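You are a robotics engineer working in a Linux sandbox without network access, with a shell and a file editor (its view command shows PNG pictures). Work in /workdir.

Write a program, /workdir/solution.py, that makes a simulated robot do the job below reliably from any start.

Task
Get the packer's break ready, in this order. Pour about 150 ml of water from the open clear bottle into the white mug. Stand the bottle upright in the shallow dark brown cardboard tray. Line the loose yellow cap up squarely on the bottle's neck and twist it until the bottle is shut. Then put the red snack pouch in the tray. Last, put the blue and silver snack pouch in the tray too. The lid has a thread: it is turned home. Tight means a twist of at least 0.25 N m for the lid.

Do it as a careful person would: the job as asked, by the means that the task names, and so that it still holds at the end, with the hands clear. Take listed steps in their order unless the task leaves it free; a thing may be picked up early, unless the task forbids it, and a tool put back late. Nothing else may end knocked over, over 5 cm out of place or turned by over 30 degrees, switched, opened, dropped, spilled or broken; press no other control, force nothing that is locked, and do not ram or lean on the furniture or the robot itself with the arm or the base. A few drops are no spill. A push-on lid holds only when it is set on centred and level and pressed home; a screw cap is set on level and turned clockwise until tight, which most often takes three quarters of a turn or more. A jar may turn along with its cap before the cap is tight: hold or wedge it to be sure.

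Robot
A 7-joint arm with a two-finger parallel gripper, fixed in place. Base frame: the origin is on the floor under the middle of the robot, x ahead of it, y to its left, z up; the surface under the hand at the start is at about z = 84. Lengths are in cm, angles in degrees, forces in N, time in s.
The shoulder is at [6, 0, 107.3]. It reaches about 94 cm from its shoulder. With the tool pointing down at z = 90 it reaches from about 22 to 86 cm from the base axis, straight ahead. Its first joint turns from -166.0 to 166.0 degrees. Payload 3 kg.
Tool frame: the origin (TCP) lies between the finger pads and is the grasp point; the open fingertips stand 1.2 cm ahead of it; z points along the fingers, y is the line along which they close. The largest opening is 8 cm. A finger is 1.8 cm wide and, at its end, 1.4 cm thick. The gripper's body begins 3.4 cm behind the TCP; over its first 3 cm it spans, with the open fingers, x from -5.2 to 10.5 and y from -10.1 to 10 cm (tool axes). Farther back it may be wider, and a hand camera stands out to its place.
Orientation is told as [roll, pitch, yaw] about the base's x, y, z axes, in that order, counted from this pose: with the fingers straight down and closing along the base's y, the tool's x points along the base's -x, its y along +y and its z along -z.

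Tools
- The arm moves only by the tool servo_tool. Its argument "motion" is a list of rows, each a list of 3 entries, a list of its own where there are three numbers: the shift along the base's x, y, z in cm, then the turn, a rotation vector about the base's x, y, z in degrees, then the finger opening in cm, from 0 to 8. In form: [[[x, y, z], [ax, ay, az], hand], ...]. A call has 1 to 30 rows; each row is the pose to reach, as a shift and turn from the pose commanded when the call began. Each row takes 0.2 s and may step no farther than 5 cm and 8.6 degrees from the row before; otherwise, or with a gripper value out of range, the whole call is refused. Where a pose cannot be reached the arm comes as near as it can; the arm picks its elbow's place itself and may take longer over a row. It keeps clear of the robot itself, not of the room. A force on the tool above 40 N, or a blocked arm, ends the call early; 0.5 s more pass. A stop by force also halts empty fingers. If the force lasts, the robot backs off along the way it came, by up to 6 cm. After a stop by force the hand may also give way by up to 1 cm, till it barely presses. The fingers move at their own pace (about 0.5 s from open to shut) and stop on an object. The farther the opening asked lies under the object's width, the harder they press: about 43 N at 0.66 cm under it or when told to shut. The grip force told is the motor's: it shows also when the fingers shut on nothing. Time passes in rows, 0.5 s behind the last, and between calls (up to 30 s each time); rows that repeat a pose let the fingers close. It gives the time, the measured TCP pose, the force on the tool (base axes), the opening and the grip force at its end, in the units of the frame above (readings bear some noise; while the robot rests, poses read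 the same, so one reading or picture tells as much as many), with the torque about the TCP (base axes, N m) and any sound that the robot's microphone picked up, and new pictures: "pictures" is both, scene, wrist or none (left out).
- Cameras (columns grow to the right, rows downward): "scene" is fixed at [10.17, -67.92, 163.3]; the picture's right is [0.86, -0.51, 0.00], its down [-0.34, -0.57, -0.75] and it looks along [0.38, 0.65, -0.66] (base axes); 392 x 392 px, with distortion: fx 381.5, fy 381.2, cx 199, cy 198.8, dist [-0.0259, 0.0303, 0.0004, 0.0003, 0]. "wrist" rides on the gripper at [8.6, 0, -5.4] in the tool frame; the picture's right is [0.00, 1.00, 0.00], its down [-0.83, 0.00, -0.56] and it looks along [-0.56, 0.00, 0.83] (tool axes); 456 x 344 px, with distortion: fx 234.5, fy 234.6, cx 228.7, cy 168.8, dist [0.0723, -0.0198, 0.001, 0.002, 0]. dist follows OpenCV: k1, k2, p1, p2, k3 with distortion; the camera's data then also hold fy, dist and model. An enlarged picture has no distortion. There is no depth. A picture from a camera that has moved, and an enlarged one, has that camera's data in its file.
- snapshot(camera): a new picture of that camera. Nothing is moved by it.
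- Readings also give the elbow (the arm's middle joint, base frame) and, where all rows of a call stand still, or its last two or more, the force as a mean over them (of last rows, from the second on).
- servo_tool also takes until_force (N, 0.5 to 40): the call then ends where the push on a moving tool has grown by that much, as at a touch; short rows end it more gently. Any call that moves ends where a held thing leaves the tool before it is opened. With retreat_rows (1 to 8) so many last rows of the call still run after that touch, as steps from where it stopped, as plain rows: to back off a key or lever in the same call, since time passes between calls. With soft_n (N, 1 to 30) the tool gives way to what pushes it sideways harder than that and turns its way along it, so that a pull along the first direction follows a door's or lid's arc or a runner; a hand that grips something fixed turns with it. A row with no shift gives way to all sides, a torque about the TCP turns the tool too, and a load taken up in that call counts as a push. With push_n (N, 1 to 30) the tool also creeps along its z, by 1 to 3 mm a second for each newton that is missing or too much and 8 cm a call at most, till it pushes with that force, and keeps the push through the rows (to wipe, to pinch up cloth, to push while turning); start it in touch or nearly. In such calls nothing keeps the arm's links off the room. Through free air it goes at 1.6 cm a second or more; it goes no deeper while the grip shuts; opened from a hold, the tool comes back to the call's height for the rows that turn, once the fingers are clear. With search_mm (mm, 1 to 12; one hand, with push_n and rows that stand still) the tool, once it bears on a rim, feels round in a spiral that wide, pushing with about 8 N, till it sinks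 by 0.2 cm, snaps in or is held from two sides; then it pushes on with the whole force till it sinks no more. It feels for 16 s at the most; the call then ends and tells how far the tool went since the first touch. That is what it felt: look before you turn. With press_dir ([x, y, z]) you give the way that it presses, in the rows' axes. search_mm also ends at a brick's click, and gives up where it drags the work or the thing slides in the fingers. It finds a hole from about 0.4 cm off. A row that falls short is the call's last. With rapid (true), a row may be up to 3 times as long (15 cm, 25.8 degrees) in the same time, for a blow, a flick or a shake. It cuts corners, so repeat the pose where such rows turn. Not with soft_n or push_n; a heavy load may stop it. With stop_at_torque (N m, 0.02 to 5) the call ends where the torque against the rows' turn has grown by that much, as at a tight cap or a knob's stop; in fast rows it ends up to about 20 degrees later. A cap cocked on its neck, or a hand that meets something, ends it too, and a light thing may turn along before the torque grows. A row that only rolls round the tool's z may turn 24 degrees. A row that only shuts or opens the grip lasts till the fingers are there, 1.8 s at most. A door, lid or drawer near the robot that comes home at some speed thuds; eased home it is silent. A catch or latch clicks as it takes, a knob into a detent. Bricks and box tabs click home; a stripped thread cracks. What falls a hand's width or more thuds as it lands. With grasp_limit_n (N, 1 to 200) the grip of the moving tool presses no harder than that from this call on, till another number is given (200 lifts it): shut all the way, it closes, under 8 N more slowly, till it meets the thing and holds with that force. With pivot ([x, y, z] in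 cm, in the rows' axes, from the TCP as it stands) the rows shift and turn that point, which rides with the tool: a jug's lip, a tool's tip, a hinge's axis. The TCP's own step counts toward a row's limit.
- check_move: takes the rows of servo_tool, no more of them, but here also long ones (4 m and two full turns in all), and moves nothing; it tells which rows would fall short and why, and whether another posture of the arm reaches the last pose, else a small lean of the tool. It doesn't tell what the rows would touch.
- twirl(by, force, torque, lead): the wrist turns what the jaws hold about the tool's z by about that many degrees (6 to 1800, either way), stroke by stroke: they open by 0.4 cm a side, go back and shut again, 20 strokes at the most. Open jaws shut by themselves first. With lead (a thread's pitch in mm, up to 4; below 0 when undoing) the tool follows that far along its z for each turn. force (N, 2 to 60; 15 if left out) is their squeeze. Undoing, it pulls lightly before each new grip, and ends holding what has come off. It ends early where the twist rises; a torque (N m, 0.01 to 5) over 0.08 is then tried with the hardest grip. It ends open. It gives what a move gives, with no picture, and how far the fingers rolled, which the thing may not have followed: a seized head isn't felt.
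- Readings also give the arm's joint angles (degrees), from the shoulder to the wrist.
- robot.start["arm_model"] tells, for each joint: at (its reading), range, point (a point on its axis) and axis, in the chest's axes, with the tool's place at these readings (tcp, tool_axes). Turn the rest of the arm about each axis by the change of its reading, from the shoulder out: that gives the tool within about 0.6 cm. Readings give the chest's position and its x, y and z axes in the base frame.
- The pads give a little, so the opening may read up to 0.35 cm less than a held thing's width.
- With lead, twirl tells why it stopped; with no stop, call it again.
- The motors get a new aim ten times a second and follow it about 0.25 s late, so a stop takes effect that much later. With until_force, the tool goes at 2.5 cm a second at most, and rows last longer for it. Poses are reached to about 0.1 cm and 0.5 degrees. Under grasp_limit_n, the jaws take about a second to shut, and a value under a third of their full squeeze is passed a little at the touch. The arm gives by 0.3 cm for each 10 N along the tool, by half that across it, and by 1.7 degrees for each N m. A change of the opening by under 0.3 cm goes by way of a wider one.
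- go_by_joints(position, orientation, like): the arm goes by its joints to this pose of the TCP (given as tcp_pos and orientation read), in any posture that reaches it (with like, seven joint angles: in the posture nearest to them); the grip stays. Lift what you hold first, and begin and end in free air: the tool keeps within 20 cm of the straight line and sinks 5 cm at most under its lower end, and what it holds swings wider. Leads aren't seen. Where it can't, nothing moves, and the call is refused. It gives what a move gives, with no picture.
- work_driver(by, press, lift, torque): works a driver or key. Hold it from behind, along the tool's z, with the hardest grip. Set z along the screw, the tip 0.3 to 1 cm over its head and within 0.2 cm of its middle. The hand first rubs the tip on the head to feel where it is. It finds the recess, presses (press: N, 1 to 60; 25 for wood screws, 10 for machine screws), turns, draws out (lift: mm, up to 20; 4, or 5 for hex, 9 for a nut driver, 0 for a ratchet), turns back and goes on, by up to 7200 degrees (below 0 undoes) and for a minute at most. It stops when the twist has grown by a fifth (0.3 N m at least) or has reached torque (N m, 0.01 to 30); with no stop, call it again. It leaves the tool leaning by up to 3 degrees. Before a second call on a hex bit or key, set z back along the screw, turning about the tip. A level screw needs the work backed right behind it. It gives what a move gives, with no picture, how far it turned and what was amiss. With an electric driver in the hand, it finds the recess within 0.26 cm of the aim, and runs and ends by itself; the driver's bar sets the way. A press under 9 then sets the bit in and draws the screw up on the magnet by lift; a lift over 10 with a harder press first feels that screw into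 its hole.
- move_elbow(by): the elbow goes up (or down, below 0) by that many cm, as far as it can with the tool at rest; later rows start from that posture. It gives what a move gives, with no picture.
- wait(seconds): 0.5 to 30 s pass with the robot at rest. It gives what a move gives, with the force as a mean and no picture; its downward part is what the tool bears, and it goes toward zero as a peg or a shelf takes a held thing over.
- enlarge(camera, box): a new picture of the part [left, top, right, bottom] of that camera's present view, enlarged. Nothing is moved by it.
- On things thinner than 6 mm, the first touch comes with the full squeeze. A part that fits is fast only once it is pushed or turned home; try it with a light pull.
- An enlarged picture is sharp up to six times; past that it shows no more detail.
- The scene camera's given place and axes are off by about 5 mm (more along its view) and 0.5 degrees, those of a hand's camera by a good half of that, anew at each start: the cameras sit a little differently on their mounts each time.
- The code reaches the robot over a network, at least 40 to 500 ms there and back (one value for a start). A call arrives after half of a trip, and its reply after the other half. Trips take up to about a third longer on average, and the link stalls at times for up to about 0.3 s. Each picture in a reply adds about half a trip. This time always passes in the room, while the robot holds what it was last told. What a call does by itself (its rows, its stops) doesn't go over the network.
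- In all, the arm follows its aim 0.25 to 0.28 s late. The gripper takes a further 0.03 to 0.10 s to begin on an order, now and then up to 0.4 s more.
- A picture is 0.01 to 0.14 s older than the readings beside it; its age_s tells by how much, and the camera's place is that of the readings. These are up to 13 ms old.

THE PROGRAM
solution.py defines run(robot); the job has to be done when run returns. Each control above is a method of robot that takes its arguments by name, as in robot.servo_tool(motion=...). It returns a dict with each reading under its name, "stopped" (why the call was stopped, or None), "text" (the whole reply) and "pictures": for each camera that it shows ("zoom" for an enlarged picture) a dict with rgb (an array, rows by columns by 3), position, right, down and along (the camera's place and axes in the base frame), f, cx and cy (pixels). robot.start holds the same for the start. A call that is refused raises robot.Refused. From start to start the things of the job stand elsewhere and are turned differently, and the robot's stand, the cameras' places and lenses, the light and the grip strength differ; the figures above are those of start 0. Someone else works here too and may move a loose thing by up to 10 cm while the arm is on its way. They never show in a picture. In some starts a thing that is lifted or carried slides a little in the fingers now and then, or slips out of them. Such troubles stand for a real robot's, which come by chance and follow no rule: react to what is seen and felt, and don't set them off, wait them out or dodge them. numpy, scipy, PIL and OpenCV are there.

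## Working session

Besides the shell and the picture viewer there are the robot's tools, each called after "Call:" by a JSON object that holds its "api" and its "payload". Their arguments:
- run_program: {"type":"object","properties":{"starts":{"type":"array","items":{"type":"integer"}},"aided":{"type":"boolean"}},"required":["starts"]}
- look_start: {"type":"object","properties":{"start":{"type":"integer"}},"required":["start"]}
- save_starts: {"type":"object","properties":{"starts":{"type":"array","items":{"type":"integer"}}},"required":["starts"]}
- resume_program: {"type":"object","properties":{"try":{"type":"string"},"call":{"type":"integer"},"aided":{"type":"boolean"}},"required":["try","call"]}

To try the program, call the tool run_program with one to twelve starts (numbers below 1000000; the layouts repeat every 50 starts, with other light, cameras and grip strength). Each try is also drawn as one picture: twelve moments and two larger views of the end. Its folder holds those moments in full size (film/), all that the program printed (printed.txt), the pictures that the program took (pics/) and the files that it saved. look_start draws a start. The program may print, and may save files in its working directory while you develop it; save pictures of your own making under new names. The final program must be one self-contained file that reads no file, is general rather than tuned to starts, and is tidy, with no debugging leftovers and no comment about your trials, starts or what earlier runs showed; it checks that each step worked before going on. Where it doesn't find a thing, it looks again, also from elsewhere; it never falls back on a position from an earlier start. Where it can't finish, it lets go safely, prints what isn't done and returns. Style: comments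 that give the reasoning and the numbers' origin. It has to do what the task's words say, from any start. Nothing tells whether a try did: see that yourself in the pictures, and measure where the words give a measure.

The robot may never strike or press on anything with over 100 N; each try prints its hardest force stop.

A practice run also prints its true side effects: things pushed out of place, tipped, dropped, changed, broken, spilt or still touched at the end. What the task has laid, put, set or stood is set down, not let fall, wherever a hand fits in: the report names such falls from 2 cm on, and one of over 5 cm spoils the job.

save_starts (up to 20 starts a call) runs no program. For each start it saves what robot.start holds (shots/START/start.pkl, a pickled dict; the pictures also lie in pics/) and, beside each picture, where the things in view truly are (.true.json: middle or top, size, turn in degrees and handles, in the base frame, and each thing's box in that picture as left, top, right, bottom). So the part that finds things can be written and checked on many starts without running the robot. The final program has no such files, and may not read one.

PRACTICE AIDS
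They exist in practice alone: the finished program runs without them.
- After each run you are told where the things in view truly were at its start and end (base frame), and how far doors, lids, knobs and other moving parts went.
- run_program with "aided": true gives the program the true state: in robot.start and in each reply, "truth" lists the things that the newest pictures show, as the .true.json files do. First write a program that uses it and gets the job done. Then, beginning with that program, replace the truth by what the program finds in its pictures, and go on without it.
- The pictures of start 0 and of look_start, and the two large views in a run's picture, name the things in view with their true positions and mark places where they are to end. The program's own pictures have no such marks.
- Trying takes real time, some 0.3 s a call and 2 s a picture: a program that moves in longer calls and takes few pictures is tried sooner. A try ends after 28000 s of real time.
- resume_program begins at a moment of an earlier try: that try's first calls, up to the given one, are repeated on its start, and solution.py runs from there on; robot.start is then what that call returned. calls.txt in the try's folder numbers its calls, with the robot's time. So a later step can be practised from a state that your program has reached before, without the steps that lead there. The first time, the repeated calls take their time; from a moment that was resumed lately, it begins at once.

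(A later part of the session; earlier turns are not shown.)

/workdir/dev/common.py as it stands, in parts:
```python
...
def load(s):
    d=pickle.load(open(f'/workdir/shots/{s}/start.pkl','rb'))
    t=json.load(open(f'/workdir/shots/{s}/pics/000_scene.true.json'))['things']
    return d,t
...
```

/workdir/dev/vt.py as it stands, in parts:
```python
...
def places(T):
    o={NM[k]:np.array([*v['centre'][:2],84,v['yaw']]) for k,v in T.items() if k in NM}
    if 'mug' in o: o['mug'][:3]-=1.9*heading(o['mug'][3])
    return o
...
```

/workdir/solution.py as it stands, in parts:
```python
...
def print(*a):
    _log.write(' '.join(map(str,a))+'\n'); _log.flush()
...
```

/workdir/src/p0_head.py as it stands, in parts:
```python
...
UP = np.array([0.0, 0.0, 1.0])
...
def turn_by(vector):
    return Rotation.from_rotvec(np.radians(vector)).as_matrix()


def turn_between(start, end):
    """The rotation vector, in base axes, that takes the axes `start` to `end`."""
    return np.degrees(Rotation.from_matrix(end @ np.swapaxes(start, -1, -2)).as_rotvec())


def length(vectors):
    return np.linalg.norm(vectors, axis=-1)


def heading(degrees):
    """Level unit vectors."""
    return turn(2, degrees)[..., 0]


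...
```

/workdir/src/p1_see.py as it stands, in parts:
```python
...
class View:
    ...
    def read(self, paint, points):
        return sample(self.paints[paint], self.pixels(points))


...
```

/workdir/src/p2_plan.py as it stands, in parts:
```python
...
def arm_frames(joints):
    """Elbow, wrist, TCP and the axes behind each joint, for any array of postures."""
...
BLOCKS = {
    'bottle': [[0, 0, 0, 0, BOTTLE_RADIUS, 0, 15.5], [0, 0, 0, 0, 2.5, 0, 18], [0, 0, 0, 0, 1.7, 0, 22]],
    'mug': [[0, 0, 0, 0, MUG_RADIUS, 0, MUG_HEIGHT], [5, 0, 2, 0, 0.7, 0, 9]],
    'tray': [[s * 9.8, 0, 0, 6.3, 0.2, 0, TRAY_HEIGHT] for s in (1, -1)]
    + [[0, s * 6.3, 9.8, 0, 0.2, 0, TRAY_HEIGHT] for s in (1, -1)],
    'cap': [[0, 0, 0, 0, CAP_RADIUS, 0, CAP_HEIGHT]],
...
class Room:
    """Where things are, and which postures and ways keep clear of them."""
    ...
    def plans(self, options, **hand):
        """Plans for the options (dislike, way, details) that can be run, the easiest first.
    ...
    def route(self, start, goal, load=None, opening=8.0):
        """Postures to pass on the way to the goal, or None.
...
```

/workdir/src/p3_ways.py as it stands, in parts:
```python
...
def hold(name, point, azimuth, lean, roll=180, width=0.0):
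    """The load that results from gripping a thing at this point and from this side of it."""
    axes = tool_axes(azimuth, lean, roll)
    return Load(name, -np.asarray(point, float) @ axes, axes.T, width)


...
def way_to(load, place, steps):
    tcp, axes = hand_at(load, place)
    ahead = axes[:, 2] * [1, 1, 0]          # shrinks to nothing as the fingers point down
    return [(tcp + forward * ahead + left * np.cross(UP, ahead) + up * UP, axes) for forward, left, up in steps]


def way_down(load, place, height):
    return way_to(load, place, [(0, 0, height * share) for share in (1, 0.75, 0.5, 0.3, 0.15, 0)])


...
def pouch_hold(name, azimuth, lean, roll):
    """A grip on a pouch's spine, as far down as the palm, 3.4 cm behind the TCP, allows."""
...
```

```bash
cd /workdir && cat > src/p4_arm.py <<'EOF'
# ------------------------------------------------------------------ the controls

class Arm:
    """The robot's controls in terms of poses.

    Rows are counted from the measured pose while the robot adds them to the commanded one.
    So each move takes up the error of the last, and a press lasts until it is taken back.
    """

    def __init__(self, robot):
        self.robot = robot
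        self.opening = 8.0
        self.note(robot.start)

    def note(self, reply):
        """Keep a reply's readings. True unless the call was stopped."""
        self.tcp, self.joints = np.array(reply['tcp_pos']), np.array(reply['joint angles'])
        self.axes = Rotation.from_euler('xyz', reply['orientation'], degrees=True).as_matrix() @ FINGERS_DOWN
        self.force, self.torque = np.array(reply.get('mean force', reply['contact_force'])), np.array(reply['torque'])
        self.width, self.stopped = reply['gripper_width'], reply.get('stopped')
        return not self.stopped

    def move(self, way, step=4.0, swing=7.0, rest=0, **options):
        """Go through a way by at most `step` cm and `swing` degrees a row. False if stopped."""
        poses, tcp, axes = [], self.tcp, self.axes
        for next_tcp, next_axes in way:
            shift, turning = next_tcp - tcp, turn_between(axes, next_axes)
            count = int(max(length(shift) / step, length(turning) / swing)) + 1
            poses += [(tcp + share * shift, turn_by(share * turning) @ axes)
                      for share in np.arange(1, count + 1) / count]
            tcp, axes = next_tcp, next_axes
        poses += poses[-1:] * rest
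        for first in range(0, len(poses), 30):
            rows = [[(tcp - self.tcp).tolist(), turn_between(self.axes, axes).tolist(), self.opening]
                    for tcp, axes in poses[first:first + 30]]
            if not self.note(self.robot.servo_tool(motion=rows, **options)):
                return False
        return True

    def shift(self, by, **options):
        return self.move([(self.tcp + by, self.axes)], **options)

    def grip(self, opening, **options):
        self.opening = float(np.clip(opening, 0, 8))
        return self.shift(0, **options)

    def take_posture(self, joints):
        _, _, tcp, frames = arm_frames(joints)
        with warnings.catch_warnings():     # a level hand has many equal sets of angles; any will do
            warnings.simplefilter('ignore')
            angles = Rotation.from_matrix(frames[6] @ FINGERS_DOWN).as_euler('xyz', degrees=True)
        return self.note(self.robot.go_by_joints(position=tcp.tolist(), orientation=angles.tolist(),
                                                 like=joints.tolist()))

    def weigh(self, seconds):
        self.note(self.robot.wait(seconds=seconds))
        return -self.force[2]

EOF
cat > dev/build.py <<'EOF'
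import sys,glob
parts=sorted(glob.glob('/workdir/src/p*.py'))
src='\n\n'.join(open(f).read().rstrip('\n')+'\n' for f in parts)
for f in sys.argv[1:]: src+='\n\n'+open('/workdir/dev/'+f).read()
open('/workdir/solution.py','w').write(src)
compile(src,'solution.py','exec'); print(len(src.splitlines()),'lines')
EOF
cat > dev/aid.py <<'EOF'
import pickle,time
np.set_printoptions(precision=2,suppress=True,linewidth=200)
_log=open('log.txt','w')
def log(*a): _log.write(' '.join('%.2f'%x if isinstance(x,float) else str(x) for x in a)+'\n'); _log.flush()
NM={'water bottle':'bottle','mug':'mug','card tray':'tray','lid':'cap'}
TR={}
def truth(rep):
    for x in rep.get('truth') or []:
        n=('red' if max(x['size'])>13 else 'blue') if x['name']=='snack pouch' else NM.get(x['name'])
        if n: TR[n]=x
def tplace(n):
    v=TR[n]; p=np.array([*v['centre'][:2],84,v['yaw']])
    if n=='mug': p[:3]-=1.9*heading(p[3])
    return p
_note=Arm.note
def note(s,r): truth(r); s.reply=r; return _note(s,r)
Arm.note=note
EOF
cat > dev/e_pouch2.py <<'EOF'
def run(robot):
    a=Arm(robot); room=Room(); room.places={n:tplace(n) for n in TR}
    def st(tag,n): log(tag,a.reply['clock'],a.tcp,'F',a.force,'g',a.width,a.reply['grasp_force'],TR[n]['centre'],TR[n]['yaw'],TR[n]['tilt'],a.stopped or '')
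    for az,lean,force in [(90,0,12),(90,45,12),(90,80,12),(0,85,12),(0,55,12),(90,45,30),(0,85,30),(45,85,12),(0,0,8)]:
      for n in ('red','blue'):
        if TR[n]['tilt']>20: continue
        room.places[n]=P=tplace(n)
        H=[pouch_hold(n,az+k,lean,180) for k in (0,180)]
        pl=room.plans([(0,way_to(h,P,WAY_IN['pouch']),h) for h in H],ignore=[n])
        log('==',n,az,lean,force,len(pl))
        for p in pl[:5]:
            t=time.time(); rt=room.route(a.joints,p.joints); log('route',None if rt is None else len(rt),time.time()-t)
            if rt is None: continue
            try:
                for q in rt: a.take_posture(q); log(' q',q,a.joints-q,a.reply['clock'],a.stopped or '')
            except robot.Refused as e: log(e); continue
            break
        else: continue
        a.move(p.way[1:-1],step=3,pictures='wrist'); a.move(p.way[-1:],step=1); st(' at',n)
        a.grip(0,grasp_limit_n=force); st(' shut',n)
        a.shift(5*UP,step=2); a.shift([0,4,0]); a.shift([0,-4,0],rest=5,pictures='wrist'); st(' lift',n)
        a.shift(-4.4*UP,step=2); a.shift(-1.5*UP,step=.2,until_force=3); st(' set',n)
        a.grip(8); st(' open',n)
        a.move(p.way[-2::-1],step=3)
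EOF
python3 dev/build.py aid.py e_pouch2.py
```

```text
865 lines
```

Call:
{"api": "run_program", "payload": {"starts": [5,29,30,31], "aided": true}}

```text
start 5: the program ran to its end; ended at 130 s after 66 calls; force stops 1, the hardest at 52 N; side effects: none; picture: runs/014_start5/film.png
truly, at the start (base frame, cm): water bottle middle [28.0, 32.5, 94.6], turned 127.0 degrees; mug middle [56.3, 28.8, 88.7], turned 65.0 degrees; card tray inside top [48.9, 46.9, 84.4], turned -134.0 degrees; snack pouch middle [58.5, 65.1, 91.1], turned 75.0 degrees; card tray middle [48.9, 46.9, 86.7], turned -134.0 degrees; snack pouch middle [36.7, 28.4, 89.5], turned 1.0 degrees; small carton left flap middle [73.4, 24.9, 99.0], turned to 108.0 degrees (shut 0.0, open 110.0); small carton front flap middle [75.1, 13.6, 99.5], turned to 104.0 degrees (shut 0.0, open 110.0)
truly, at the end (base frame, cm): water bottle middle [28.0, 32.5, 94.6], turned 127.0 degrees; mug middle [56.3, 28.8, 88.7], turned 65.0 degrees; card tray inside top [48.9, 46.9, 84.4], turned -134.0 degrees; snack pouch middle [70.7, 55.5, 86.4], turned 67.0 degrees; card tray middle [48.9, 46.9, 86.7], turned -134.0 degrees; snack pouch middle [39.3, 18.3, 86.5], turned 16.0 degrees; lid middle [22.6, 43.8, 84.6], turned -45.0 degrees
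truly, parts that move: small carton left flap turns from 0 (shut) to 110 (open) degrees: 108 at the start, 108 to 108 on the way, 108 at the end; small carton front flap turns from 0 (shut) to 110 (open) degrees: 104 at the start, 104 to 104 on the way, 104 at the end; wide carton right flap turns from 0 (shut) to 150 (open) degrees: 226.2 at the start, 226.2 to 226.2 on the way, 226.2 at the end; huge carton right flap turns from 0 (shut) to 150 (open) degrees: 241 at the start, 241 to 241 on the way, 241 at the end; ctrl key slides from 0 (shut) to 3 (open) mm: -0 at the start, -0 to -0 on the way, -0 at the end; shift key slides from 0 (shut) to 3 (open) mm: -0 at the start, -0 to -0 on the way, -0 at the end; caps key slides from 0 (shut) to 3 (open) mm: -0 at the start, -0 to -0 on the way, -0 at the end; tab key slides from 0 (shut) to 3 (open) mm: -0 at the start, -0 to -0 on the way, -0 at the end

start 29: the program ran to its end; ended at 266 s after 113 calls; force stops 2, the hardest at 46 N; side effects: carton small front was changed; snack is still touched; snack was dropped, not set down; snack pouch was let fall 5 cm into its place; picture: runs/014_start29/film.png
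truly, at the start (base frame, cm): water bottle middle [35.8, 40.7, 94.6], turned 144.0 degrees; mug middle [25.5, 26.6, 88.7], turned 161.0 degrees; card tray inside top [49.3, 52.0, 84.4], turned 32.0 degrees; snack pouch middle [44.2, 69.2, 91.1], turned 32.0 degrees; card tray middle [49.3, 52.0, 86.7], turned 32.0 degrees; snack pouch middle [53.5, 6.4, 89.5], turned -48.0 degrees; lid middle [15.6, 43.8, 84.6], turned -45.0 degrees
truly, at the end (base frame, cm): water bottle middle [35.8, 40.7, 94.6], turned 144.0 degrees; mug middle [25.5, 26.6, 88.7], turned 161.0 degrees; snack pouch middle [34.1, 75.9, 85.9], turned 99.0 degrees; card tray middle [49.3, 52.0, 86.7], turned 32.0 degrees; wide carton right flap middle [24.7, 92.1, 104.0], turned to 226.2 degrees (shut 0.0, open 150.0); ochre carton right flap middle [22.5, 92.3, 110.3], turned to 217.2 degrees (shut 0.0, open 150.0); huge carton right flap middle [24.4, 90.5, 97.4], turned to 241.4 degrees (shut 0.0, open 150.0); large carton right flap middle [21.2, 94.2, 113.9], turned to 214.3 degrees (shut 0.0, open 150.0); tall carton right flap middle [19.5, 95.8, 117.8], turned to 213.3 degrees (shut 0.0, open 150.0); lid middle [15.6, 43.8, 84.6], turned -45.0 degrees
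truly, parts that move: small carton front flap turns from 0 (shut) to 110 (open) degrees: 104 at the start, 30.8 to 104 on the way, 30.8 at the end; small carton left flap turns from 0 (shut) to 110 (open) degrees: 108 at the start, 108 to 112.5 on the way, 112.5 at the end; small carton right flap turns from 0 (shut) to 110 (open) degrees: 98 at the start, 98 to 105 on the way, 105 at the end; small carton back flap turns from 0 (shut) to 110 (open) degrees: 102 at the start, 99.7 to 106.8 on the way, 106.8 at the end; wide carton right flap turns from 0 (shut) to 150 (open) degrees: 226.2 at the start, 226.2 to 226.2 on the way, 226.2 at the end; ochre carton right flap turns from 0 (shut) to 150 (open) degrees: 217.2 at the start, 217.2 to 217.2 on the way, 217.2 at the end; huge carton right flap turns from 0 (shut) to 150 (open) degrees: 241 at the start, 241 to 241.4 on the way, 241.4 at the end; large carton right flap turns from 0 (shut) to 150 (open) degrees: 214.3 at the start, 214.3 to 214.3 on the way, 214.3 at the end

start 30: the program ran to its end; ended at 192 s after 101 calls; force stops 2, the hardest at 44 N; side effects: none; picture: runs/014_start30/film.png
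truly, at the start (base frame, cm): water bottle middle [7.0, 41.9, 94.6], turned 29.0 degrees; mug middle [32.0, 26.1, 88.7], turned -4.0 degrees; card tray inside top [43.5, 50.4, 84.4], turned -121.0 degrees; snack pouch middle [30.2, 58.6, 91.1], turned -63.0 degrees; card tray middle [43.5, 50.4, 86.7], turned -121.0 degrees; snack pouch middle [50.2, 7.8, 89.5], turned 79.0 degrees; lid middle [15.5, 43.8, 84.6], turned -45.0 degrees
truly, at the end (base frame, cm): water bottle middle [7.0, 41.9, 94.6], turned 29.0 degrees; mug middle [32.0, 26.1, 88.7], turned -4.0 degrees; snack pouch middle [18.7, 59.0, 86.4], turned -93.0 degrees; card tray middle [43.5, 50.4, 86.7], turned -121.0 degrees; snack pouch middle [61.4, 6.7, 86.5], turned 87.0 degrees; small carton front flap middle [68.4, 17.3, 99.6], turned to 96.9 degrees (shut 0.0, open 110.0); small carton left flap middle [66.5, 28.4, 99.0], turned to 108.0 degrees (shut 0.0, open 110.0); small carton right flap middle [79.1, 15.6, 99.1], turned to 98.0 degrees (shut 0.0, open 110.0); small carton back flap middle [77.8, 26.5, 99.5], turned to 102.0 degrees (shut 0.0, open 110.0); small carton middle [73.0, 21.8, 90.2], turned -45.0 degrees
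truly, parts that move: ochre carton right flap turns from 0 (shut) to 150 (open) degrees: 217.2 at the start, 217.2 to 217.2 on the way, 217.2 at the end; wide carton right flap turns from 0 (shut) to 150 (open) degrees: 226.2 at the start, 226.2 to 226.2 on the way, 226.2 at the end; huge carton right flap turns from 0 (shut) to 150 (open) degrees: 241 at the start, 241 to 241 on the way, 241 at the end; large carton right flap turns from 0 (shut) to 150 (open) degrees: 214.3 at the start, 214.3 to 214.3 on the way, 214.3 at the end; tall carton right flap turns from 0 (shut) to 150 (open) degrees: 213.3 at the start, 213.3 to 213.3 on the way, 213.3 at the end; small carton left flap turns from 0 (shut) to 110 (open) degrees: 108 at the start, 108 to 108 on the way, 108 at the end; small carton front flap turns from 0 (shut) to 110 (open) degrees: 104 at the start, 96.9 to 104 on the way, 96.9 at the end; small carton back flap turns from 0 (shut) to 110 (open) degrees: 102 at the start, 102 to 102 on the way, 102 at the end

start 31: the program ran to its end; ended at 203 s after 110 calls; force stops 3, the hardest at 48 N; side effects: carton small front was changed; picture: runs/014_start31/film.png
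truly, at the start (base frame, cm): water bottle middle [31.3, 29.6, 94.6], turned 168.0 degrees; mug middle [47.5, 15.9, 88.7], turned -130.0 degrees; card tray inside top [42.0, 49.6, 84.4], turned 45.0 degrees; snack pouch middle [38.1, 66.3, 91.1], turned -147.0 degrees; card tray middle [42.0, 49.6, 86.7], turned 45.0 degrees; snack pouch middle [59.9, 9.3, 89.5], turned 169.0 degrees; small carton front flap middle [71.6, 17.1, 99.5], turned to 104.0 degrees (shut 0.0, open 110.0); small carton left flap middle [69.9, 28.4, 99.0], turned to 108.0 degrees (shut 0.0, open 110.0); small carton right flap middle [82.5, 15.8, 99.1], turned to 98.0 degrees (shut 0.0, open 110.0); small carton back flap middle [81.1, 26.7, 99.5], turned to 102.0 degrees (shut 0.0, open 110.0)
truly, at the end (base frame, cm): water bottle middle [31.3, 29.6, 94.6], turned 168.0 degrees; mug middle [47.9, 16.9, 88.7], turned -110.0 degrees; card tray inside top [42.0, 49.6, 84.4], turned 45.0 degrees; snack pouch middle [32.2, 73.3, 86.1], turned -99.0 degrees; card tray middle [42.0, 49.6, 86.7], turned 45.0 degrees; snack pouch middle [54.6, 13.8, 89.5], turned -167.0 degrees; small carton front flap middle [72.1, 17.7, 99.5], turned to 89.0 degrees (shut 0.0, open 110.0); small carton left flap middle [69.9, 28.4, 99.0], turned to 108.0 degrees (shut 0.0, open 110.0); small carton right flap middle [82.5, 15.8, 99.1], turned to 98.0 degrees (shut 0.0, open 110.0); small carton middle [76.4, 21.9, 90.2], turned -45.0 degrees; small carton back flap middle [81.1, 26.7, 99.5], turned to 102.0 degrees (shut 0.0, open 110.0)
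truly, parts that move: small carton front flap turns from 0 (shut) to 110 (open) degrees: 104 at the start, 89 to 104 on the way, 89 at the end; small carton left flap turns from 0 (shut) to 110 (open) degrees: 108 at the start, 108 to 108 on the way, 108 at the end; small carton right flap turns from 0 (shut) to 110 (open) degrees: 98 at the start, 98 to 98 on the way, 98 at the end; small carton back flap turns from 0 (shut) to 110 (open) degrees: 102 at the start, 102 to 102 on the way, 102 at the end; huge carton right flap turns from 0 (shut) to 150 (open) degrees: 241 at the start, 241 to 241 on the way, 241 at the end; wide carton right flap turns from 0 (shut) to 150 (open) degrees: 226.2 at the start, 226.2 to 226.2 on the way, 226.2 at the end; ochre carton right flap turns from 0 (shut) to 150 (open) degrees: 217.2 at the start, 217.2 to 217.2 on the way, 217.2 at the end
```

```bash
cd /workdir; for s in 5 30; do echo "#### $s"; grep -v '^route' runs/014_start$s/log.txt | cut -c1-175; done
```

```text
#### 5
== red 90 0 12 0
== blue 90 0 12 0
== red 90 45 12 3
 q [  73.25   58.86  -30.27   41.62  -18.52   70.69 -101.18] [-0.55 -0.16  1.57 -0.22 -1.48  0.41  0.48] 3.80 
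 at 7.20 [58.7  65.36 91.52] F [ 0.  -0.2 -0.6] g 8.00 0.10 [58.5, 65.1, 91.1] 75.00 0 
 shut 9.70 [58.71 65.37 91.52] F [-0.07 -0.05  0.1 ] g 5.18 12.10 [58.5, 65.3, 91.1] 76.00 0 
 lift 14.30 [58.64 62.78 96.49] F [ 0.03 -0.18 -0.61] g 5.18 11.60 [58.4, 62.7, 96.0] 76.00 0 
 set 17.40 [58.7  62.84 91.52] F [ 0.6 -0.6  0. ] g 5.18 11.70 [58.5, 62.7, 91.1] 76.00 0 stopped in row 6: the force on the tool changed by as much as was asked; the commande
 open 18.50 [58.7  62.84 91.51] F [-0.1   0.24 -0.18] g 7.97 0.00 [58.5, 62.7, 91.1] 76.00 0 
== blue 90 45 12 3
 q [ 57.73 -41.   -27.85 161.12  34.65  36.07  96.22] [-2.53  0.9   2.65 -0.22  3.05  0.93 -2.02] 26.10 
 at 29.60 [36.54 27.76 92.39] F [-0.1 -0.9 -0.1] g 7.97 0.20 [36.7, 28.4, 89.5] 1.00 0 
 shut 31.50 [36.53 27.76 92.39] F [ 0.12 -0.01 -0.01] g 6.05 10.80 [36.6, 28.4, 89.5] 1.00 0 
 lift 35.90 [36.54 27.7  97.37] F [ 0.21 -0.19 -0.69] g 6.05 10.80 [36.6, 28.4, 94.5] 1.00 0 
 set 38.90 [36.57 27.72 92.38] F [-0.1 -0.2 -0.3] g 6.05 11.50 [36.6, 28.4, 89.5] 1.00 0 stopped in row 5: the force on the tool changed by as much as was asked; the commanded
 open 40.00 [36.57 27.72 92.38] F [-0.07  0.1   0.09] g 7.97 0.10 [36.6, 28.3, 89.5] 1.00 0 
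== red 90 80 12 1
 q [ 81.37  58.44 -31.64  55.27 -56.55  73.34 -74.75] [-0.17  0.06  0.24 -0.27 -0.15  0.26  0.05] 47.20 
 at 50.60 [58.6  63.24 91.44] F [-0.3  0.   0.2] g 7.97 0.10 [58.5, 62.9, 91.1] 69.00 0 
 shut 52.90 [58.64 63.19 91.42] F [-0.01  0.15 -0.05] g 5.18 10.20 [58.5, 63.1, 91.1] 70.00 0 
 lift 57.50 [59.19 61.01 96.84] F [-0.11 -0.31 -0.54] g 5.18 10.00 [59.1, 60.9, 96.5] 69.00 0 
 set 61.20 [59.19 61.02 91.42] F [0.7 0.2 0.2] g 5.18 9.90 [59.1, 60.9, 91.1] 69.00 0 stopped in row 8: the force on the tool changed by as much as was asked; the commanded po
 open 62.30 [59.19 61.02 91.41] F [0.02 0.2  0.01] g 7.94 0.10 [59.1, 60.9, 91.1] 69.00 0 
== blue 90 80 12 4
 q [ 75.08 -53.57 -57.24 165.82  67.25  32.95  52.86] [-0.48  0.57  0.34 -0.02  0.45  0.65 -0.06] 68.60 
 at 72.10 [36.33 27.88 91.52] F [0.2 0.3 0.1] g 7.94 0.10 [36.6, 28.3, 89.5] 1.00 0 
 shut 74.10 [36.32 27.85 91.52] F [ 0.15 -0.08  0.16] g 5.99 10.70 [36.4, 28.4, 89.5] 0.00 0 
 lift 79.00 [36.35 27.81 96.51] F [-0.09 -0.37 -0.5 ] g 5.89 10.90 [36.6, 28.3, 94.6] -1.00 2 
 set 82.10 [36.4  27.86 91.55] F [-0.9  0.2  0.3] g 5.89 10.50 [36.6, 28.3, 89.6] -1.00 2 stopped in row 5: the force on the tool changed by as much as was asked; the commande
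 open 83.20 [36.4  27.86 91.55] F [-0.16 -0.21 -0.13] g 7.99 0.10 [36.8, 28.3, 89.5] -1.00 0 
== red 0 85 12 5
 q [  2.01  35.54  55.05  90.85 127.14  16.33  21.  ] [ 1.09 -0.94 -1.65  0.25  0.06  0.87  1.1 ] 89.40 
 at 92.80 [60.43 60.09 97.63] F [ 0.4 -0.3  0.1] g 7.99 0.10 [59.1, 60.9, 91.1] 69.00 0 
 shut 98.40 [60.4  60.09 97.7 ] F [0.03 0.11 0.46] g 0.78 14.70 [58.8, 60.9, 91.1] 73.00 2 
 lift 102.80 [ 60.37  60.07 102.65] F [-0.23 -0.12 -0.2 ] g 0.00 22.80 [61.1, 60.3, 91.1] 85.00 0 
 set 106.40 [60.4  60.08 96.77] F [0.7 0.2 0.6] g 0.00 22.60 [61.5, 60.2, 91.1] 90.00 1 
 open 107.70 [60.4  60.07 96.76] F [-0.09  0.02  0.33] g 7.94 0.10 [70.9, 55.8, 86.5] 67.00 90 
== blue 0 85 12 0
== blue 0 55 12 6
 q [  6.41   8.94  21.06 106.84  22.78 113.59  29.34] [-0.91  0.06  0.84 -0.04  0.02  0.11  0.16] 113.30 
 at 116.70 [37.06 26.92 94.27] F [-0.3  0.2  0.4] g 7.94 0.10 [36.8, 28.3, 89.5] -1.00 0 
 shut 120.20 [37.06 26.9  94.44] F [0.07 0.13 0.42] g 2.95 10.10 [36.8, 27.7, 89.6] -1.00 1 
 lift 124.50 [36.95 26.88 97.14] F [ 0.04 -0.09 -0.13] g 0.01 23.00 [36.6, 25.9, 89.5] -1.00 0 
 set 127.10 [37.15 26.95 95.31] F [0.6 0.3 1.5] g 0.01 23.30 [36.6, 25.9, 89.5] -2.00 0 stopped in row 2: the force on the tool changed by as much as was asked; the commanded 
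 open 128.30 [37.12 26.99 95.27] F [-0.16  0.28  1.43] g 7.94 0.20 [39.4, 18.4, 86.5] 15.00 89 
#### 30
== red 90 0 12 10
 q [64.63 12.35  3.7  96.54 -0.84 71.14 41.51] [-1.63  0.35  1.8  -0.34 -0.46  0.36  0.29] 1.70 
 at 5.20 [29.48 58.   95.07] F [ 0.6  0.3 -0.4] g 8.00 0.00 [30.2, 58.6, 91.1] -63.00 0 
 shut 7.40 [29.52 58.   95.07] F [-0.23 -0.01  0.06] g 6.01 9.20 [30.2, 58.5, 91.1] -63.00 0 
 lift 11.90 [ 29.5   58.04 100.09] F [-0.04 -0.17 -0.75] g 6.01 9.10 [30.2, 58.5, 96.1] -63.00 0 
 set 14.90 [29.54 58.12 95.04] F [0.7 0.3 0.1] g 5.99 11.90 [30.2, 58.6, 91.1] -63.00 0 stopped in row 5: the force on the tool changed by as much as was asked; the commanded 
 open 16.00 [29.53 58.12 95.04] F [-0.01 -0.26 -0.16] g 7.99 0.10 [30.2, 58.6, 91.1] -63.00 0 
== blue 90 0 12 12
 q [-40.76 -22.96  47.39  95.08  21.84  97.16   8.13] [ 1.46  0.56 -0.79  0.02 -0.64 -0.16  0.27] 22.10 
 q [-61.97 -39.27  61.91 132.76  35.93  72.14  -8.09] [-2.23 -2.33  1.09 -0.36  2.27  1.86 -1.91] 24.10 
 at 27.50 [50.82  7.54 92.1 ] F [0.4 0.1 0.8] g 7.99 0.00 [50.2, 7.8, 89.5] 79.00 0 
 shut 29.80 [50.82  7.56 92.06] F [ 0.09  0.12 -0.1 ] g 5.99 10.60 [50.2, 7.8, 89.5] 79.00 0 
 lift 34.00 [50.84  7.55 96.99] F [ 0.17 -0.14 -0.78] g 5.99 10.10 [50.2, 7.8, 94.5] 79.00 0 
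 set 37.00 [50.87  7.56 92.06] F [-0.9 -0.4  0.3] g 5.97 11.10 [50.2, 7.8, 89.5] 79.00 0 stopped in row 5: the force on the tool changed by as much as was asked; the commanded
 open 37.90 [50.87  7.56 92.06] F [-0.34  0.03 -0.05] g 7.98 0.00 [50.2, 7.8, 89.5] 79.00 0 
== red 90 45 12 3
 q [-14.4  -11.19  49.44  80.25 -14.58  95.16 -59.07] [ 0.2   0.19 -0.04 -0.15 -0.12  0.14  0.27] 42.80 
 q [ 41.92  -1.65  31.56 124.21 -56.12  37.2  -92.89] [-4.32 -0.15  4.34  0.09  0.12 -0.2  -0.21] 45.40 
 at 49.00 [29.55 58.05 94.96] F [-0.2 -0.2 -0.4] g 7.98 0.10 [30.2, 58.6, 91.1] -63.00 0 
 shut 51.30 [29.56 58.04 94.97] F [-0.16  0.19  0.05] g 6.00 10.90 [30.3, 58.6, 91.1] -63.00 0 
 lift 55.70 [29.53 57.94 99.87] F [ 0.11 -0.31 -0.72] g 6.00 10.80 [30.2, 58.5, 96.0] -63.00 0 
 set 58.70 [29.54 58.   94.95] F [ 0.2  0.6 -0.8] g 6.00 10.70 [30.3, 58.5, 91.1] -63.00 0 stopped in row 5: the force on the tool changed by as much as was asked; the command
 open 59.80 [29.54 58.   94.95] F [-0.16 -0.14  0.06] g 8.00 0.10 [30.3, 58.5, 91.1] -63.00 0 
== blue 90 45 12 12
 q [ -9.98  15.88  15.16  96.52   8.61 111.35  17.22] [ 1.18  0.12 -1.36 -0.22  0.19  0.15 -0.12] 65.50 
 at 69.00 [50.88  7.53 92.3 ] F [ 0.1 -0.2  0.1] g 8.00 0.00 [50.2, 7.8, 89.5] 79.00 0 
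 shut 71.20 [50.83  7.5  92.28] F [-0.05  0.02 -0.06] g 6.08 11.00 [50.2, 7.7, 89.5] 79.00 0 
 lift 75.70 [50.84  7.44 97.23] F [ 0.11 -0.2  -0.48] g 6.08 10.90 [50.2, 7.6, 94.5] 79.00 0 
 set 78.80 [50.88  7.48 92.3 ] F [-0.5  0.4  0.2] g 6.08 10.40 [50.2, 7.7, 89.5] 79.00 0 stopped in row 6: the force on the tool changed by as much as was asked; the commanded
 open 79.90 [50.88  7.49 92.3 ] F [-0.1   0.01  0.  ] g 7.97 0.00 [50.2, 7.7, 89.5] 79.00 0 
== red 90 80 12 0
== blue 90 80 12 4
 q [-28.46  48.39  42.73  72.97  10.84 141.09  41.14] [ 1.46 -1.09 -2.53 -0.07  0.56  0.11 -1.64] 83.90 
 at 87.30 [50.67  7.36 91.43] F [ 0.8 -0.6  0. ] g 7.97 0.20 [50.2, 7.7, 89.5] 79.00 0 
 shut 89.60 [50.68  7.36 91.44] F [0.08 0.16 0.19] g 5.97 10.50 [50.2, 7.5, 89.5] 79.00 0 
 lift 94.10 [50.66  7.32 96.43] F [-0.08  0.03 -0.81] g 5.95 11.30 [50.1, 7.5, 94.5] 79.00 0 
 set 97.20 [50.73  7.37 91.44] F [ 0.1 -0.8  0.3] g 5.97 10.50 [50.2, 7.6, 89.5] 79.00 0 stopped in row 5: the force on the tool changed by as much as was asked; the commanded
 open 98.20 [50.73  7.37 91.44] F [-0.39 -0.19  0.19] g 7.97 0.00 [50.2, 7.6, 89.5] 79.00 0 
== red 0 85 12 6
 q [ 64.2    1.06 -12.75 127.73 102.02  68.05  50.03] [-5.   -0.06  5.15  0.07  0.08 -0.35 -0.13] 104.10 
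 at 107.60 [28.82 58.11 97.73] F [-0.8 -0.6 -0.3] g 7.97 0.10 [30.3, 58.5, 91.1] -63.00 0 
 shut 113.30 [28.83 58.13 97.86] F [ 0.07 -0.06  0.59] g 0.97 9.60 [30.5, 58.8, 91.1] -58.00 2 
 lift 117.70 [ 28.88  58.06 102.66] F [-0.13 -0.39  0.01] g 0.01 29.60 [30.5, 58.7, 91.1] -62.00 0 
 set 120.20 [28.95 58.04 98.3 ] F [ 0.1 -0.2  1.1] g 0.01 29.40 [30.5, 58.7, 91.1] -62.00 0 stopped in row 2: the force on the tool changed by as much as was asked; the comman
 open 121.50 [28.96 58.04 98.29] F [-0.12 -0.17  0.09] g 7.95 0.00 [30.5, 58.7, 91.1] -62.00 0 
== blue 0 85 12 11
 q [ 41.69  19.4   -7.4  106.13 -53.68 120.91 -43.18] [-1.49 -0.2   1.6   0.07 -0.22  0.19  0.28] 128.30 
 at 131.70 [51.8   7.51 94.71] F [ 0.1  0.5 -0.2] g 7.95 0.10 [50.2, 7.6, 89.5] 79.00 0 
 shut 137.40 [51.77  7.47 94.79] F [-0.1  -0.07  1.07] g 2.10 9.70 [50.5, 7.5, 89.5] 78.00 0 
 lift 141.60 [51.68  7.59 99.68] F [-0.06 -0.05 -0.05] g 0.00 21.60 [51.1, 7.4, 89.5] 78.00 0 
 set 144.10 [51.84  7.65 95.94] F [0.9 1.  2.8] g 0.00 21.40 [51.1, 7.4, 89.5] 78.00 0 stopped in row 2: the force on the tool changed by as much as was asked; the commanded p
 open 145.50 [51.73  7.57 95.89] F [-0.05 -0.05  1.22] g 8.01 0.00 [51.1, 7.6, 89.5] 71.00 0 
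== red 0 55 12 5
 q [ -1.97  -0.83  59.08 121.36  68.86  50.79  76.19] [ 13.37   0.33 -13.28  -0.16  -0.76   0.11   0.51] 151.80 
 at 155.20 [29.36 58.01 96.71] F [0.4 0.1 0.8] g 8.01 0.10 [30.5, 58.7, 91.1] -62.00 0 
 shut 160.00 [29.47 58.03 96.89] F [0.12 0.09 0.53] g 2.25 9.10 [30.2, 58.8, 91.1] -59.00 2 
 lift 164.30 [29.36 58.04 98.43] F [-0.29 -0.05  0.07] g 0.00 29.70 [28.9, 58.0, 91.1] -59.00 0 
 set 166.80 [29.47 58.16 97.61] F [-0.1 -0.1  0.8] g 0.00 30.30 [28.9, 58.0, 91.1] -59.00 0 stopped in row 2: the force on the tool changed by as much as was asked; the comman
 open 168.00 [29.43 58.17 97.6 ] F [-0.1  -0.01  0.97] g 7.94 0.10 [18.9, 58.3, 87.3] -96.00 84 
== blue 0 55 12 11
 q [ 24.02  10.44   3.6  105.24 -36.54 106.88 -40.09] [-1.92 -0.14  2.1   0.16 -0.36  0.02  0.19] 173.80 
 at 177.20 [52.56  7.32 94.39] F [-0.4  1.   0.5] g 7.94 0.00 [51.1, 7.6, 89.5] 71.00 0 
 shut 181.50 [52.52  7.36 94.46] F [-0.23  0.11  0.43] g 2.86 11.40 [51.6, 7.3, 89.5] 71.00 1 
 lift 185.80 [52.47  7.43 96.45] F [ 0.08 -0.06  0.02] g 0.09 0.10 [52.8, 6.6, 89.5] 72.00 0 
 set 188.30 [52.82  7.6  95.82] F [0.  0.4 1.5] g 0.09 0.00 [53.0, 6.6, 89.6] 71.00 1 stopped in row 3: the force on the tool changed by as much as was asked; the commanded po
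 open 189.60 [52.83  7.6  95.75] F [-0.16  0.05  0.4 ] g 7.97 0.00 [61.1, 7.2, 86.9] 93.00 86 
```

```bash
cd /workdir && for s in 5 29 30 31; do echo "#### $s"; grep -n 'stop' runs/014_start$s/log.txt | grep -v 'changed by as much' | sed 's/.*stopped/stopped/' | cut -c1-260; cat runs/014_start$s/printed.txt | tail -n 5; done; head -n 8 runs/014_start5/calls.txt | cut -c1-250; grep -n -i 'stop' runs/014_start5/calls.txt | cut -c1-250; grep -h '^route' runs/014_*/log.txt | sort | uniq -c | sort -k3 | tail -n 12
```

```text
#### 5
#### 29
stopped in row 3: the arm was blocked (hand on something outside); the commanded pose is now the measured one
#### 30
#### 31
stopped in row 4: the arm was blocked (hand on something outside); the commanded pose is now the measured one
1 3.8 s go_by_joints
2 5.7 s servo_tool
3 7.2 s servo_tool
4 9.7 s servo_tool
5 11.0 s servo_tool
6 12.1 s servo_tool
7 14.3 s servo_tool
8 15.6 s servo_tool
     27 route 1 0.01
      3 route 1 0.02
      2 route 2 0.02
      1 route 2 0.12
      1 route 2 0.20
      1 route 2 0.26
```

```bash
cd /workdir && for s in 29 31; do echo "#### $s"; grep -v '^route' runs/014_start$s/log.txt | grep -v '^ open\|^ q' | cut -c1-125 | head -n 34; done; python3 - <<'EOF'
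import pickle
d=pickle.load(open('/workdir/shots/0/start.pkl','rb')); print([k for k in d]); print(d['text'][:1500])
EOF
```

```text
#### 29
== red 90 0 12 0
== blue 90 0 12 12
 at 10.90 [52.86  6.11 92.01] F [ 0.4  0.  -0.1] g 7.99 0.10 [53.5, 6.4, 89.5] -48.00 0 
 shut 13.50 [52.86  6.11 92.03] F [-0.06 -0.07 -0.09] g 5.99 10.60 [53.4, 6.5, 89.5] -48.00 0 
 lift 18.80 [52.96  6.19 97.07] F [-0.13 -0.17 -0.55] g 5.99 10.30 [53.5, 6.6, 94.6] -48.00 0 
 set 22.60 [52.87  6.14 92.03] F [ 0.4  0.  -0.5] g 5.99 10.30 [53.4, 6.5, 89.5] -48.00 0 stopped in row 6: the force on the 
== red 90 45 12 3
 at 35.30 [44.79 68.63 94.87] F [ 0.7  0.8 -0.8] g 8.01 0.00 [44.2, 69.2, 91.1] 32.00 0 
 shut 37.80 [44.78 68.61 94.85] F [ 0.13 -0.01  0.08] g 6.00 9.70 [44.2, 69.2, 91.1] 32.00 0 
 lift 43.00 [44.75 68.64 99.75] F [ 0.27 -0.23 -0.78] g 6.00 9.90 [44.2, 69.3, 96.0] 32.00 0 
 set 46.90 [44.77 68.62 94.82] F [ 0.3  0.2 -0.8] g 6.00 10.00 [44.2, 69.2, 91.1] 32.00 0 stopped in row 6: the force on the 
== blue 90 45 12 9
 at 58.60 [52.89  6.38 91.53] F [ 0.  -0.6  0.5] g 8.00 0.10 [53.4, 6.5, 89.5] -48.00 0 
 shut 61.20 [52.87  6.36 91.5 ] F [ 0.   -0.05 -0.03] g 5.90 9.50 [53.3, 6.6, 89.5] -48.00 0 
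 lift 66.70 [52.81  6.35 96.49] F [ 0.27 -0.32 -0.56] g 5.90 10.50 [53.3, 6.6, 94.5] -48.00 0 
 set 70.60 [52.84  6.33 91.47] F [-0.8 -1.6 -0.1] g 5.90 10.80 [53.3, 6.6, 89.5] -48.00 0 stopped in row 5: the force on the 
== red 90 80 12 0
== blue 90 80 12 9
 at 80.60 [ 54.96   7.87 100.49] F [1.1 0.3 1. ] g 8.01 0.10 [53.3, 6.6, 89.5] -48.00 0 stopped in row 3: the arm was blocked
 shut 86.70 [ 54.96   7.84 100.45] F [-0.02 -0.01 -0.01] g 0.00 8.30 [53.3, 6.6, 89.5] -48.00 0 
 lift 92.00 [ 54.95   7.9  105.47] F [ 0.04 -0.21 -0.26] g 0.00 8.40 [53.3, 6.6, 89.5] -48.00 0 
 set 96.20 [ 55.14   7.86 100.03] F [ 0.1  0.3 -0.1] g 0.00 8.70 [53.3, 6.6, 89.5] -48.00 0 
== red 0 85 12 6
 at 106.90 [44.75 67.84 97.76] F [0.3 0.8 0. ] g 8.00 0.00 [44.2, 69.2, 91.1] 32.00 0 
 shut 112.80 [44.76 67.85 97.81] F [ 0.09 -0.07  0.37] g 0.59 24.60 [44.0, 69.5, 91.1] 37.00 2 
 lift 118.20 [ 44.76  67.81 102.73] F [-0.36 -0.24 -0.28] g 0.01 0.00 [43.2, 69.7, 91.1] 34.00 0 
 set 122.00 [44.73 67.84 97.77] F [-0.5 -0.1  0.1] g 0.01 0.30 [43.2, 69.6, 91.1] 35.00 1 stopped in row 5: the force on the 
== blue 0 85 12 12
 at 137.80 [52.21  5.38 94.72] F [ 0.2 -0.4 -0.2] g 8.02 0.10 [53.3, 6.6, 89.5] -48.00 0 
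 shut 143.30 [52.25  5.39 94.83] F [ 0.12 -0.05  0.67] g 2.06 10.20 [53.1, 6.4, 89.5] -49.00 0 
 lift 148.30 [52.24  5.38 96.68] F [ 0.04 -0.39 -0.04] g 0.00 0.00 [52.2, 5.5, 89.5] -46.00 0 
 set 151.70 [52.41  5.25 95.84] F [-0.7  0.5  0.8] g 0.00 0.60 [52.2, 5.5, 89.5] -46.00 0 stopped in row 2: the force on the 
== red 0 55 12 6
 at 167.50 [42.95 69.46 97.4 ] F [0.3 1.1 1.4] g 8.00 0.10 [42.3, 70.8, 91.1] 37.00 0 
#### 31
== red 90 0 12 8
 at 5.70 [37.31 66.92 95.01] F [ 0.5 -0.5 -0.6] g 7.99 0.10 [38.1, 66.3, 91.1] -147.00 0 
 shut 7.70 [37.32 66.93 95.03] F [ 0.08  0.13 -0.03] g 5.96 10.30 [38.0, 66.2, 91.1] -147.00 0 
 lift 11.80 [37.5  66.79 99.91] F [ 0.1  -0.32 -0.38] g 5.96 10.70 [38.2, 66.1, 96.0] -146.00 0 
 set 14.70 [37.5 67.  95. ] F [-0.1 -0.2  0.2] g 5.96 10.60 [38.2, 66.3, 91.1] -147.00 0 stopped in row 5: the force on the t
== blue 90 0 12 10
 at 23.70 [60.2  10.03 92.06] F [0.6 0.2 0.7] g 7.97 0.10 [59.9, 9.3, 89.5] 169.00 0 
 shut 25.60 [60.19 10.01 92.06] F [-0.03 -0.06  0.04] g 6.01 10.50 [60.0, 9.3, 89.5] 169.00 0 
 lift 29.70 [60.06  9.99 97.14] F [ 0.09  0.02 -0.38] g 6.01 11.20 [59.8, 9.2, 94.6] 169.00 0 
 set 32.80 [60.16  9.94 92.06] F [-0.8  0.4  0.2] g 5.98 10.90 [59.9, 9.2, 89.5] 169.00 0 stopped in row 6: the force on the 
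== red 90 45 12 5
 at 43.50 [37.72 66.19 91.5 ] F [ 0.6 -0.6 -0.2] g 8.00 0.00 [38.2, 66.3, 91.1] -146.00 0 
 shut 45.90 [37.72 66.17 91.49] F [-0.12  0.08 -0.1 ] g 5.13 11.50 [37.9, 66.1, 91.1] -145.00 0 
 lift 50.10 [37.75 66.22 96.51] F [-0.05 -0.38 -0.5 ] g 5.13 11.80 [38.0, 66.2, 96.1] -145.00 0 
 set 53.00 [37.77 66.27 91.51] F [-0.2 -1.1  0.5] g 5.13 11.80 [38.0, 66.2, 91.1] -145.00 0 stopped in row 6: the force on th
== blue 90 45 12 12
 at 62.30 [60.2   9.58 91.53] F [-0.2  0.8  0.4] g 7.93 0.10 [59.9, 9.2, 89.5] 169.00 0 
 shut 64.10 [60.19  9.56 91.54] F [-0.28  0.18  0.16] g 5.96 10.10 [60.0, 9.2, 89.5] 169.00 0 
 lift 69.10 [60.17  9.5  96.47] F [-0.08 -0.13 -0.02] g 0.03 23.80 [58.1, 10.8, 89.5] -176.00 0 
 set 72.90 [60.41  9.35 92.72] F [0.1 0.  0.2] g 0.03 0.00 [57.3, 11.6, 89.5] -172.00 0 stopped in row 8: the force on the to
== red 90 80 12 0
== blue 90 80 12 0
== red 0 85 12 4
 at 84.20 [37.35 67.6  97.89] F [ 0.5  0.  -0.3] g 7.94 0.00 [38.0, 66.2, 91.1] -145.00 0 
 shut 89.80 [37.32 67.64 98.03] F [-0.19 -0.08  1.2 ] g 0.70 14.00 [38.3, 66.0, 91.1] -140.00 2 
 lift 94.00 [ 37.14  67.73 102.82] F [-0.14 -0.3  -0.05] g 0.00 21.20 [38.2, 66.2, 91.1] -143.00 0 
 set 96.60 [37.31 67.73 98.4 ] F [0.6 0.6 1.3] g 0.00 21.20 [38.2, 66.2, 91.1] -143.00 0 stopped in row 4: the force on the t
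== blue 0 85 12 0
== red 0 55 12 6
 at 105.10 [37.54 67.39 96.66] F [-0.6 -0.6 -0.8] g 7.99 0.20 [38.2, 66.2, 91.1] -143.00 0 
 shut 108.90 [37.58 67.29 96.83] F [ 0.14 -0.18  0.87] g 2.38 10.10 [38.2, 66.6, 91.1] -140.00 2 
 lift 113.00 [37.45 67.41 99.12] F [-0.22 -0.11  0.05] g 0.00 0.10 [37.1, 67.7, 91.1] -138.00 0 
 set 115.50 [37.23 67.66 97.9 ] F [ 0.1 -0.2  1.4] g 0.00 0.10 [37.1, 67.8, 91.1] -138.00 1 stopped in row 3: the force on th
== blue 0 55 12 6
['stopped', 'text', 'clock', 'tcp_pos', 'orientation', 'contact_force', 'torque', 'gripper_width', 'grasp_force', 'joint angles', 'elbow', 'chest position', 'chest axes', 'pictures', 'arm_model']
clock: 0.0
tcp_pos: [44.32, 15.26, 127.17]
orientation: [0.0, 0.0, 0.0]
contact_force: [1.1, 0.5, 0.4]
torque: [0.02, 0.0, -0.01]
gripper_width: 8.0
grasp_force: 0.2
joint angles: [16.9, -25.1, 3.7, 114.8, 1.6, 90.3, 20.2]
elbow: [0.08, -1.37, 139.62]
chest position: [0.0, -0.01, 107.3]
chest axes: [[1.0, -0.0002, 0.0], [0.0002, 1.0, 0.0], [0.0, 0.0, 1.0]]
```

View /workdir/runs/014_start5/film.png

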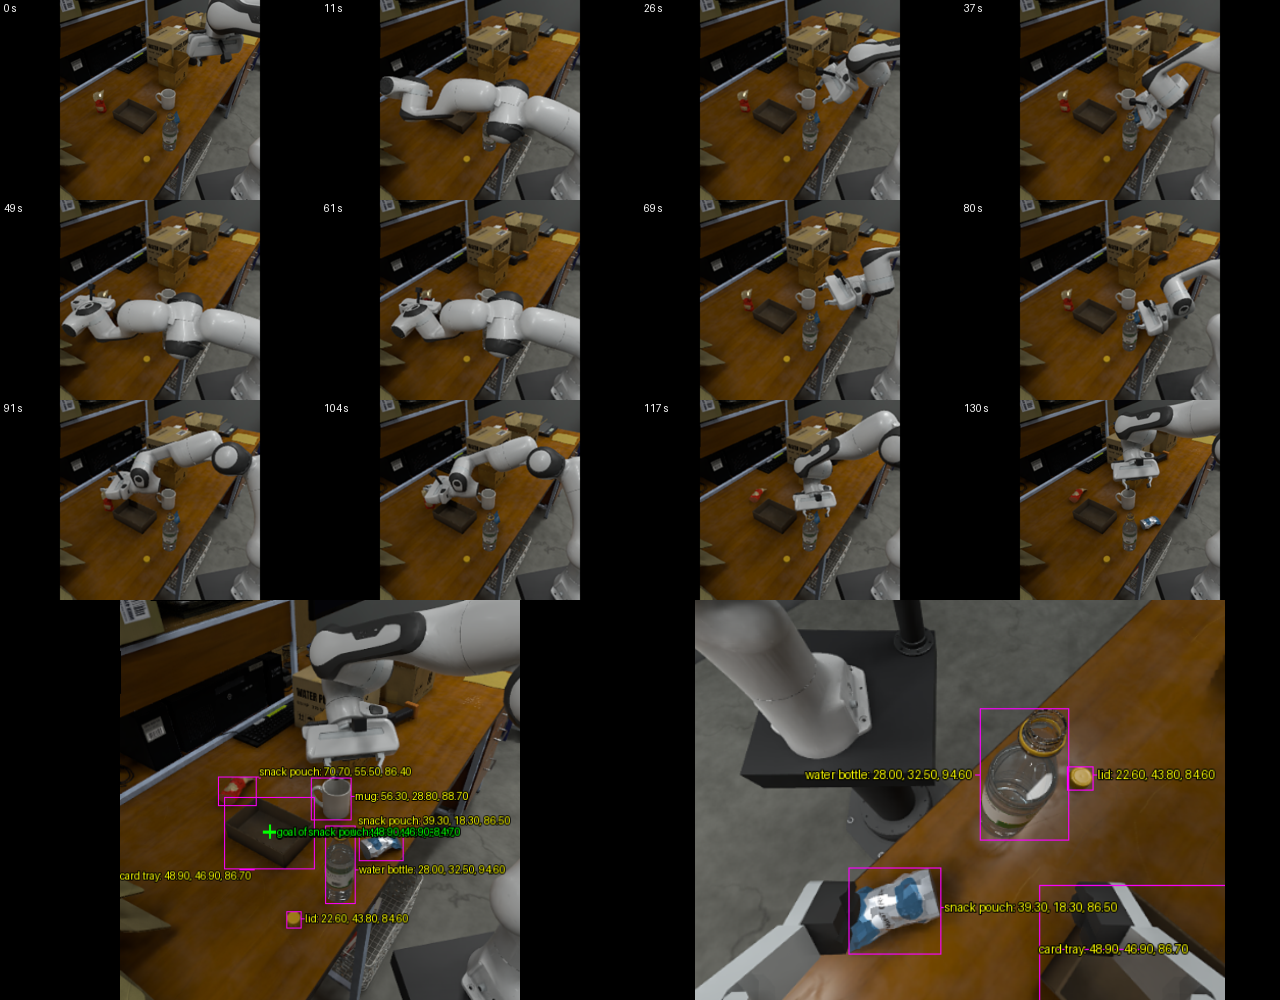

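```bash
cd /workdir
cat > dev/e_pouch2.py <<'EOF'
NM['small carton']='carton'; BLOCKS['carton']=[[0,0,9,9,2,0,19]]
def run(robot):
    a=Arm(robot); room=Room(); room.places={n:tplace(n) for n in TR}
    def st(tag,n): return '%s g%.2f %s y%d t%d'%(tag,a.width,TR[n]['centre'],TR[n]['yaw'],TR[n]['tilt'])
    for az in [0,180,60,-120,120,-60,30,-150,150,-30]:
      for n in ('red','blue'):
        if TR[n]['tilt']>20: continue
        room.places[n]=P=tplace(n)
        c=np.array([.3,0,7.2] if n=='red' else [-.3,0,5.0])-.5*heading(az)
        H=[hold(n,c,az,lean) for lean in (72,85)]
        pl=room.plans([(0,way_down(h,P,18),h) for h in H],ignore=[n])
        for p in pl[:5]:
            rt=room.route(a.joints,p.joints)
            if rt is None: continue
            try:
                for q in rt: a.take_posture(q)
            except robot.Refused as e: log(e); continue
            break
        else: continue
        a.move(p.way[1:3],step=3); a.move(p.way[-1:],step=1.5); o=[n,az,int(np.degrees(np.arccos(-p.details.axes[2,2]))),st('at',n)]
        a.grip(0,grasp_limit_n=12); o.append(st('| shut',n))
        a.shift(3*UP,step=2); a.shift(-3*heading(np.degrees(np.arctan2(P[1],P[0])))); a.move([(p.way[-1][0]+3*UP,a.axes)],rest=5); o.append(st('| lift',n))
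        a.shift(-2.4*UP,step=2); a.shift(-1.5*UP,step=.2,until_force=3)
        a.grip(8); o.append(st('| open',n))
        a.move(p.way[-2::-1],step=3); o.append(st('| up',n)); log(*o)
EOF
python3 dev/build.py aid.py e_pouch2.py
```

```text
866 lines
```

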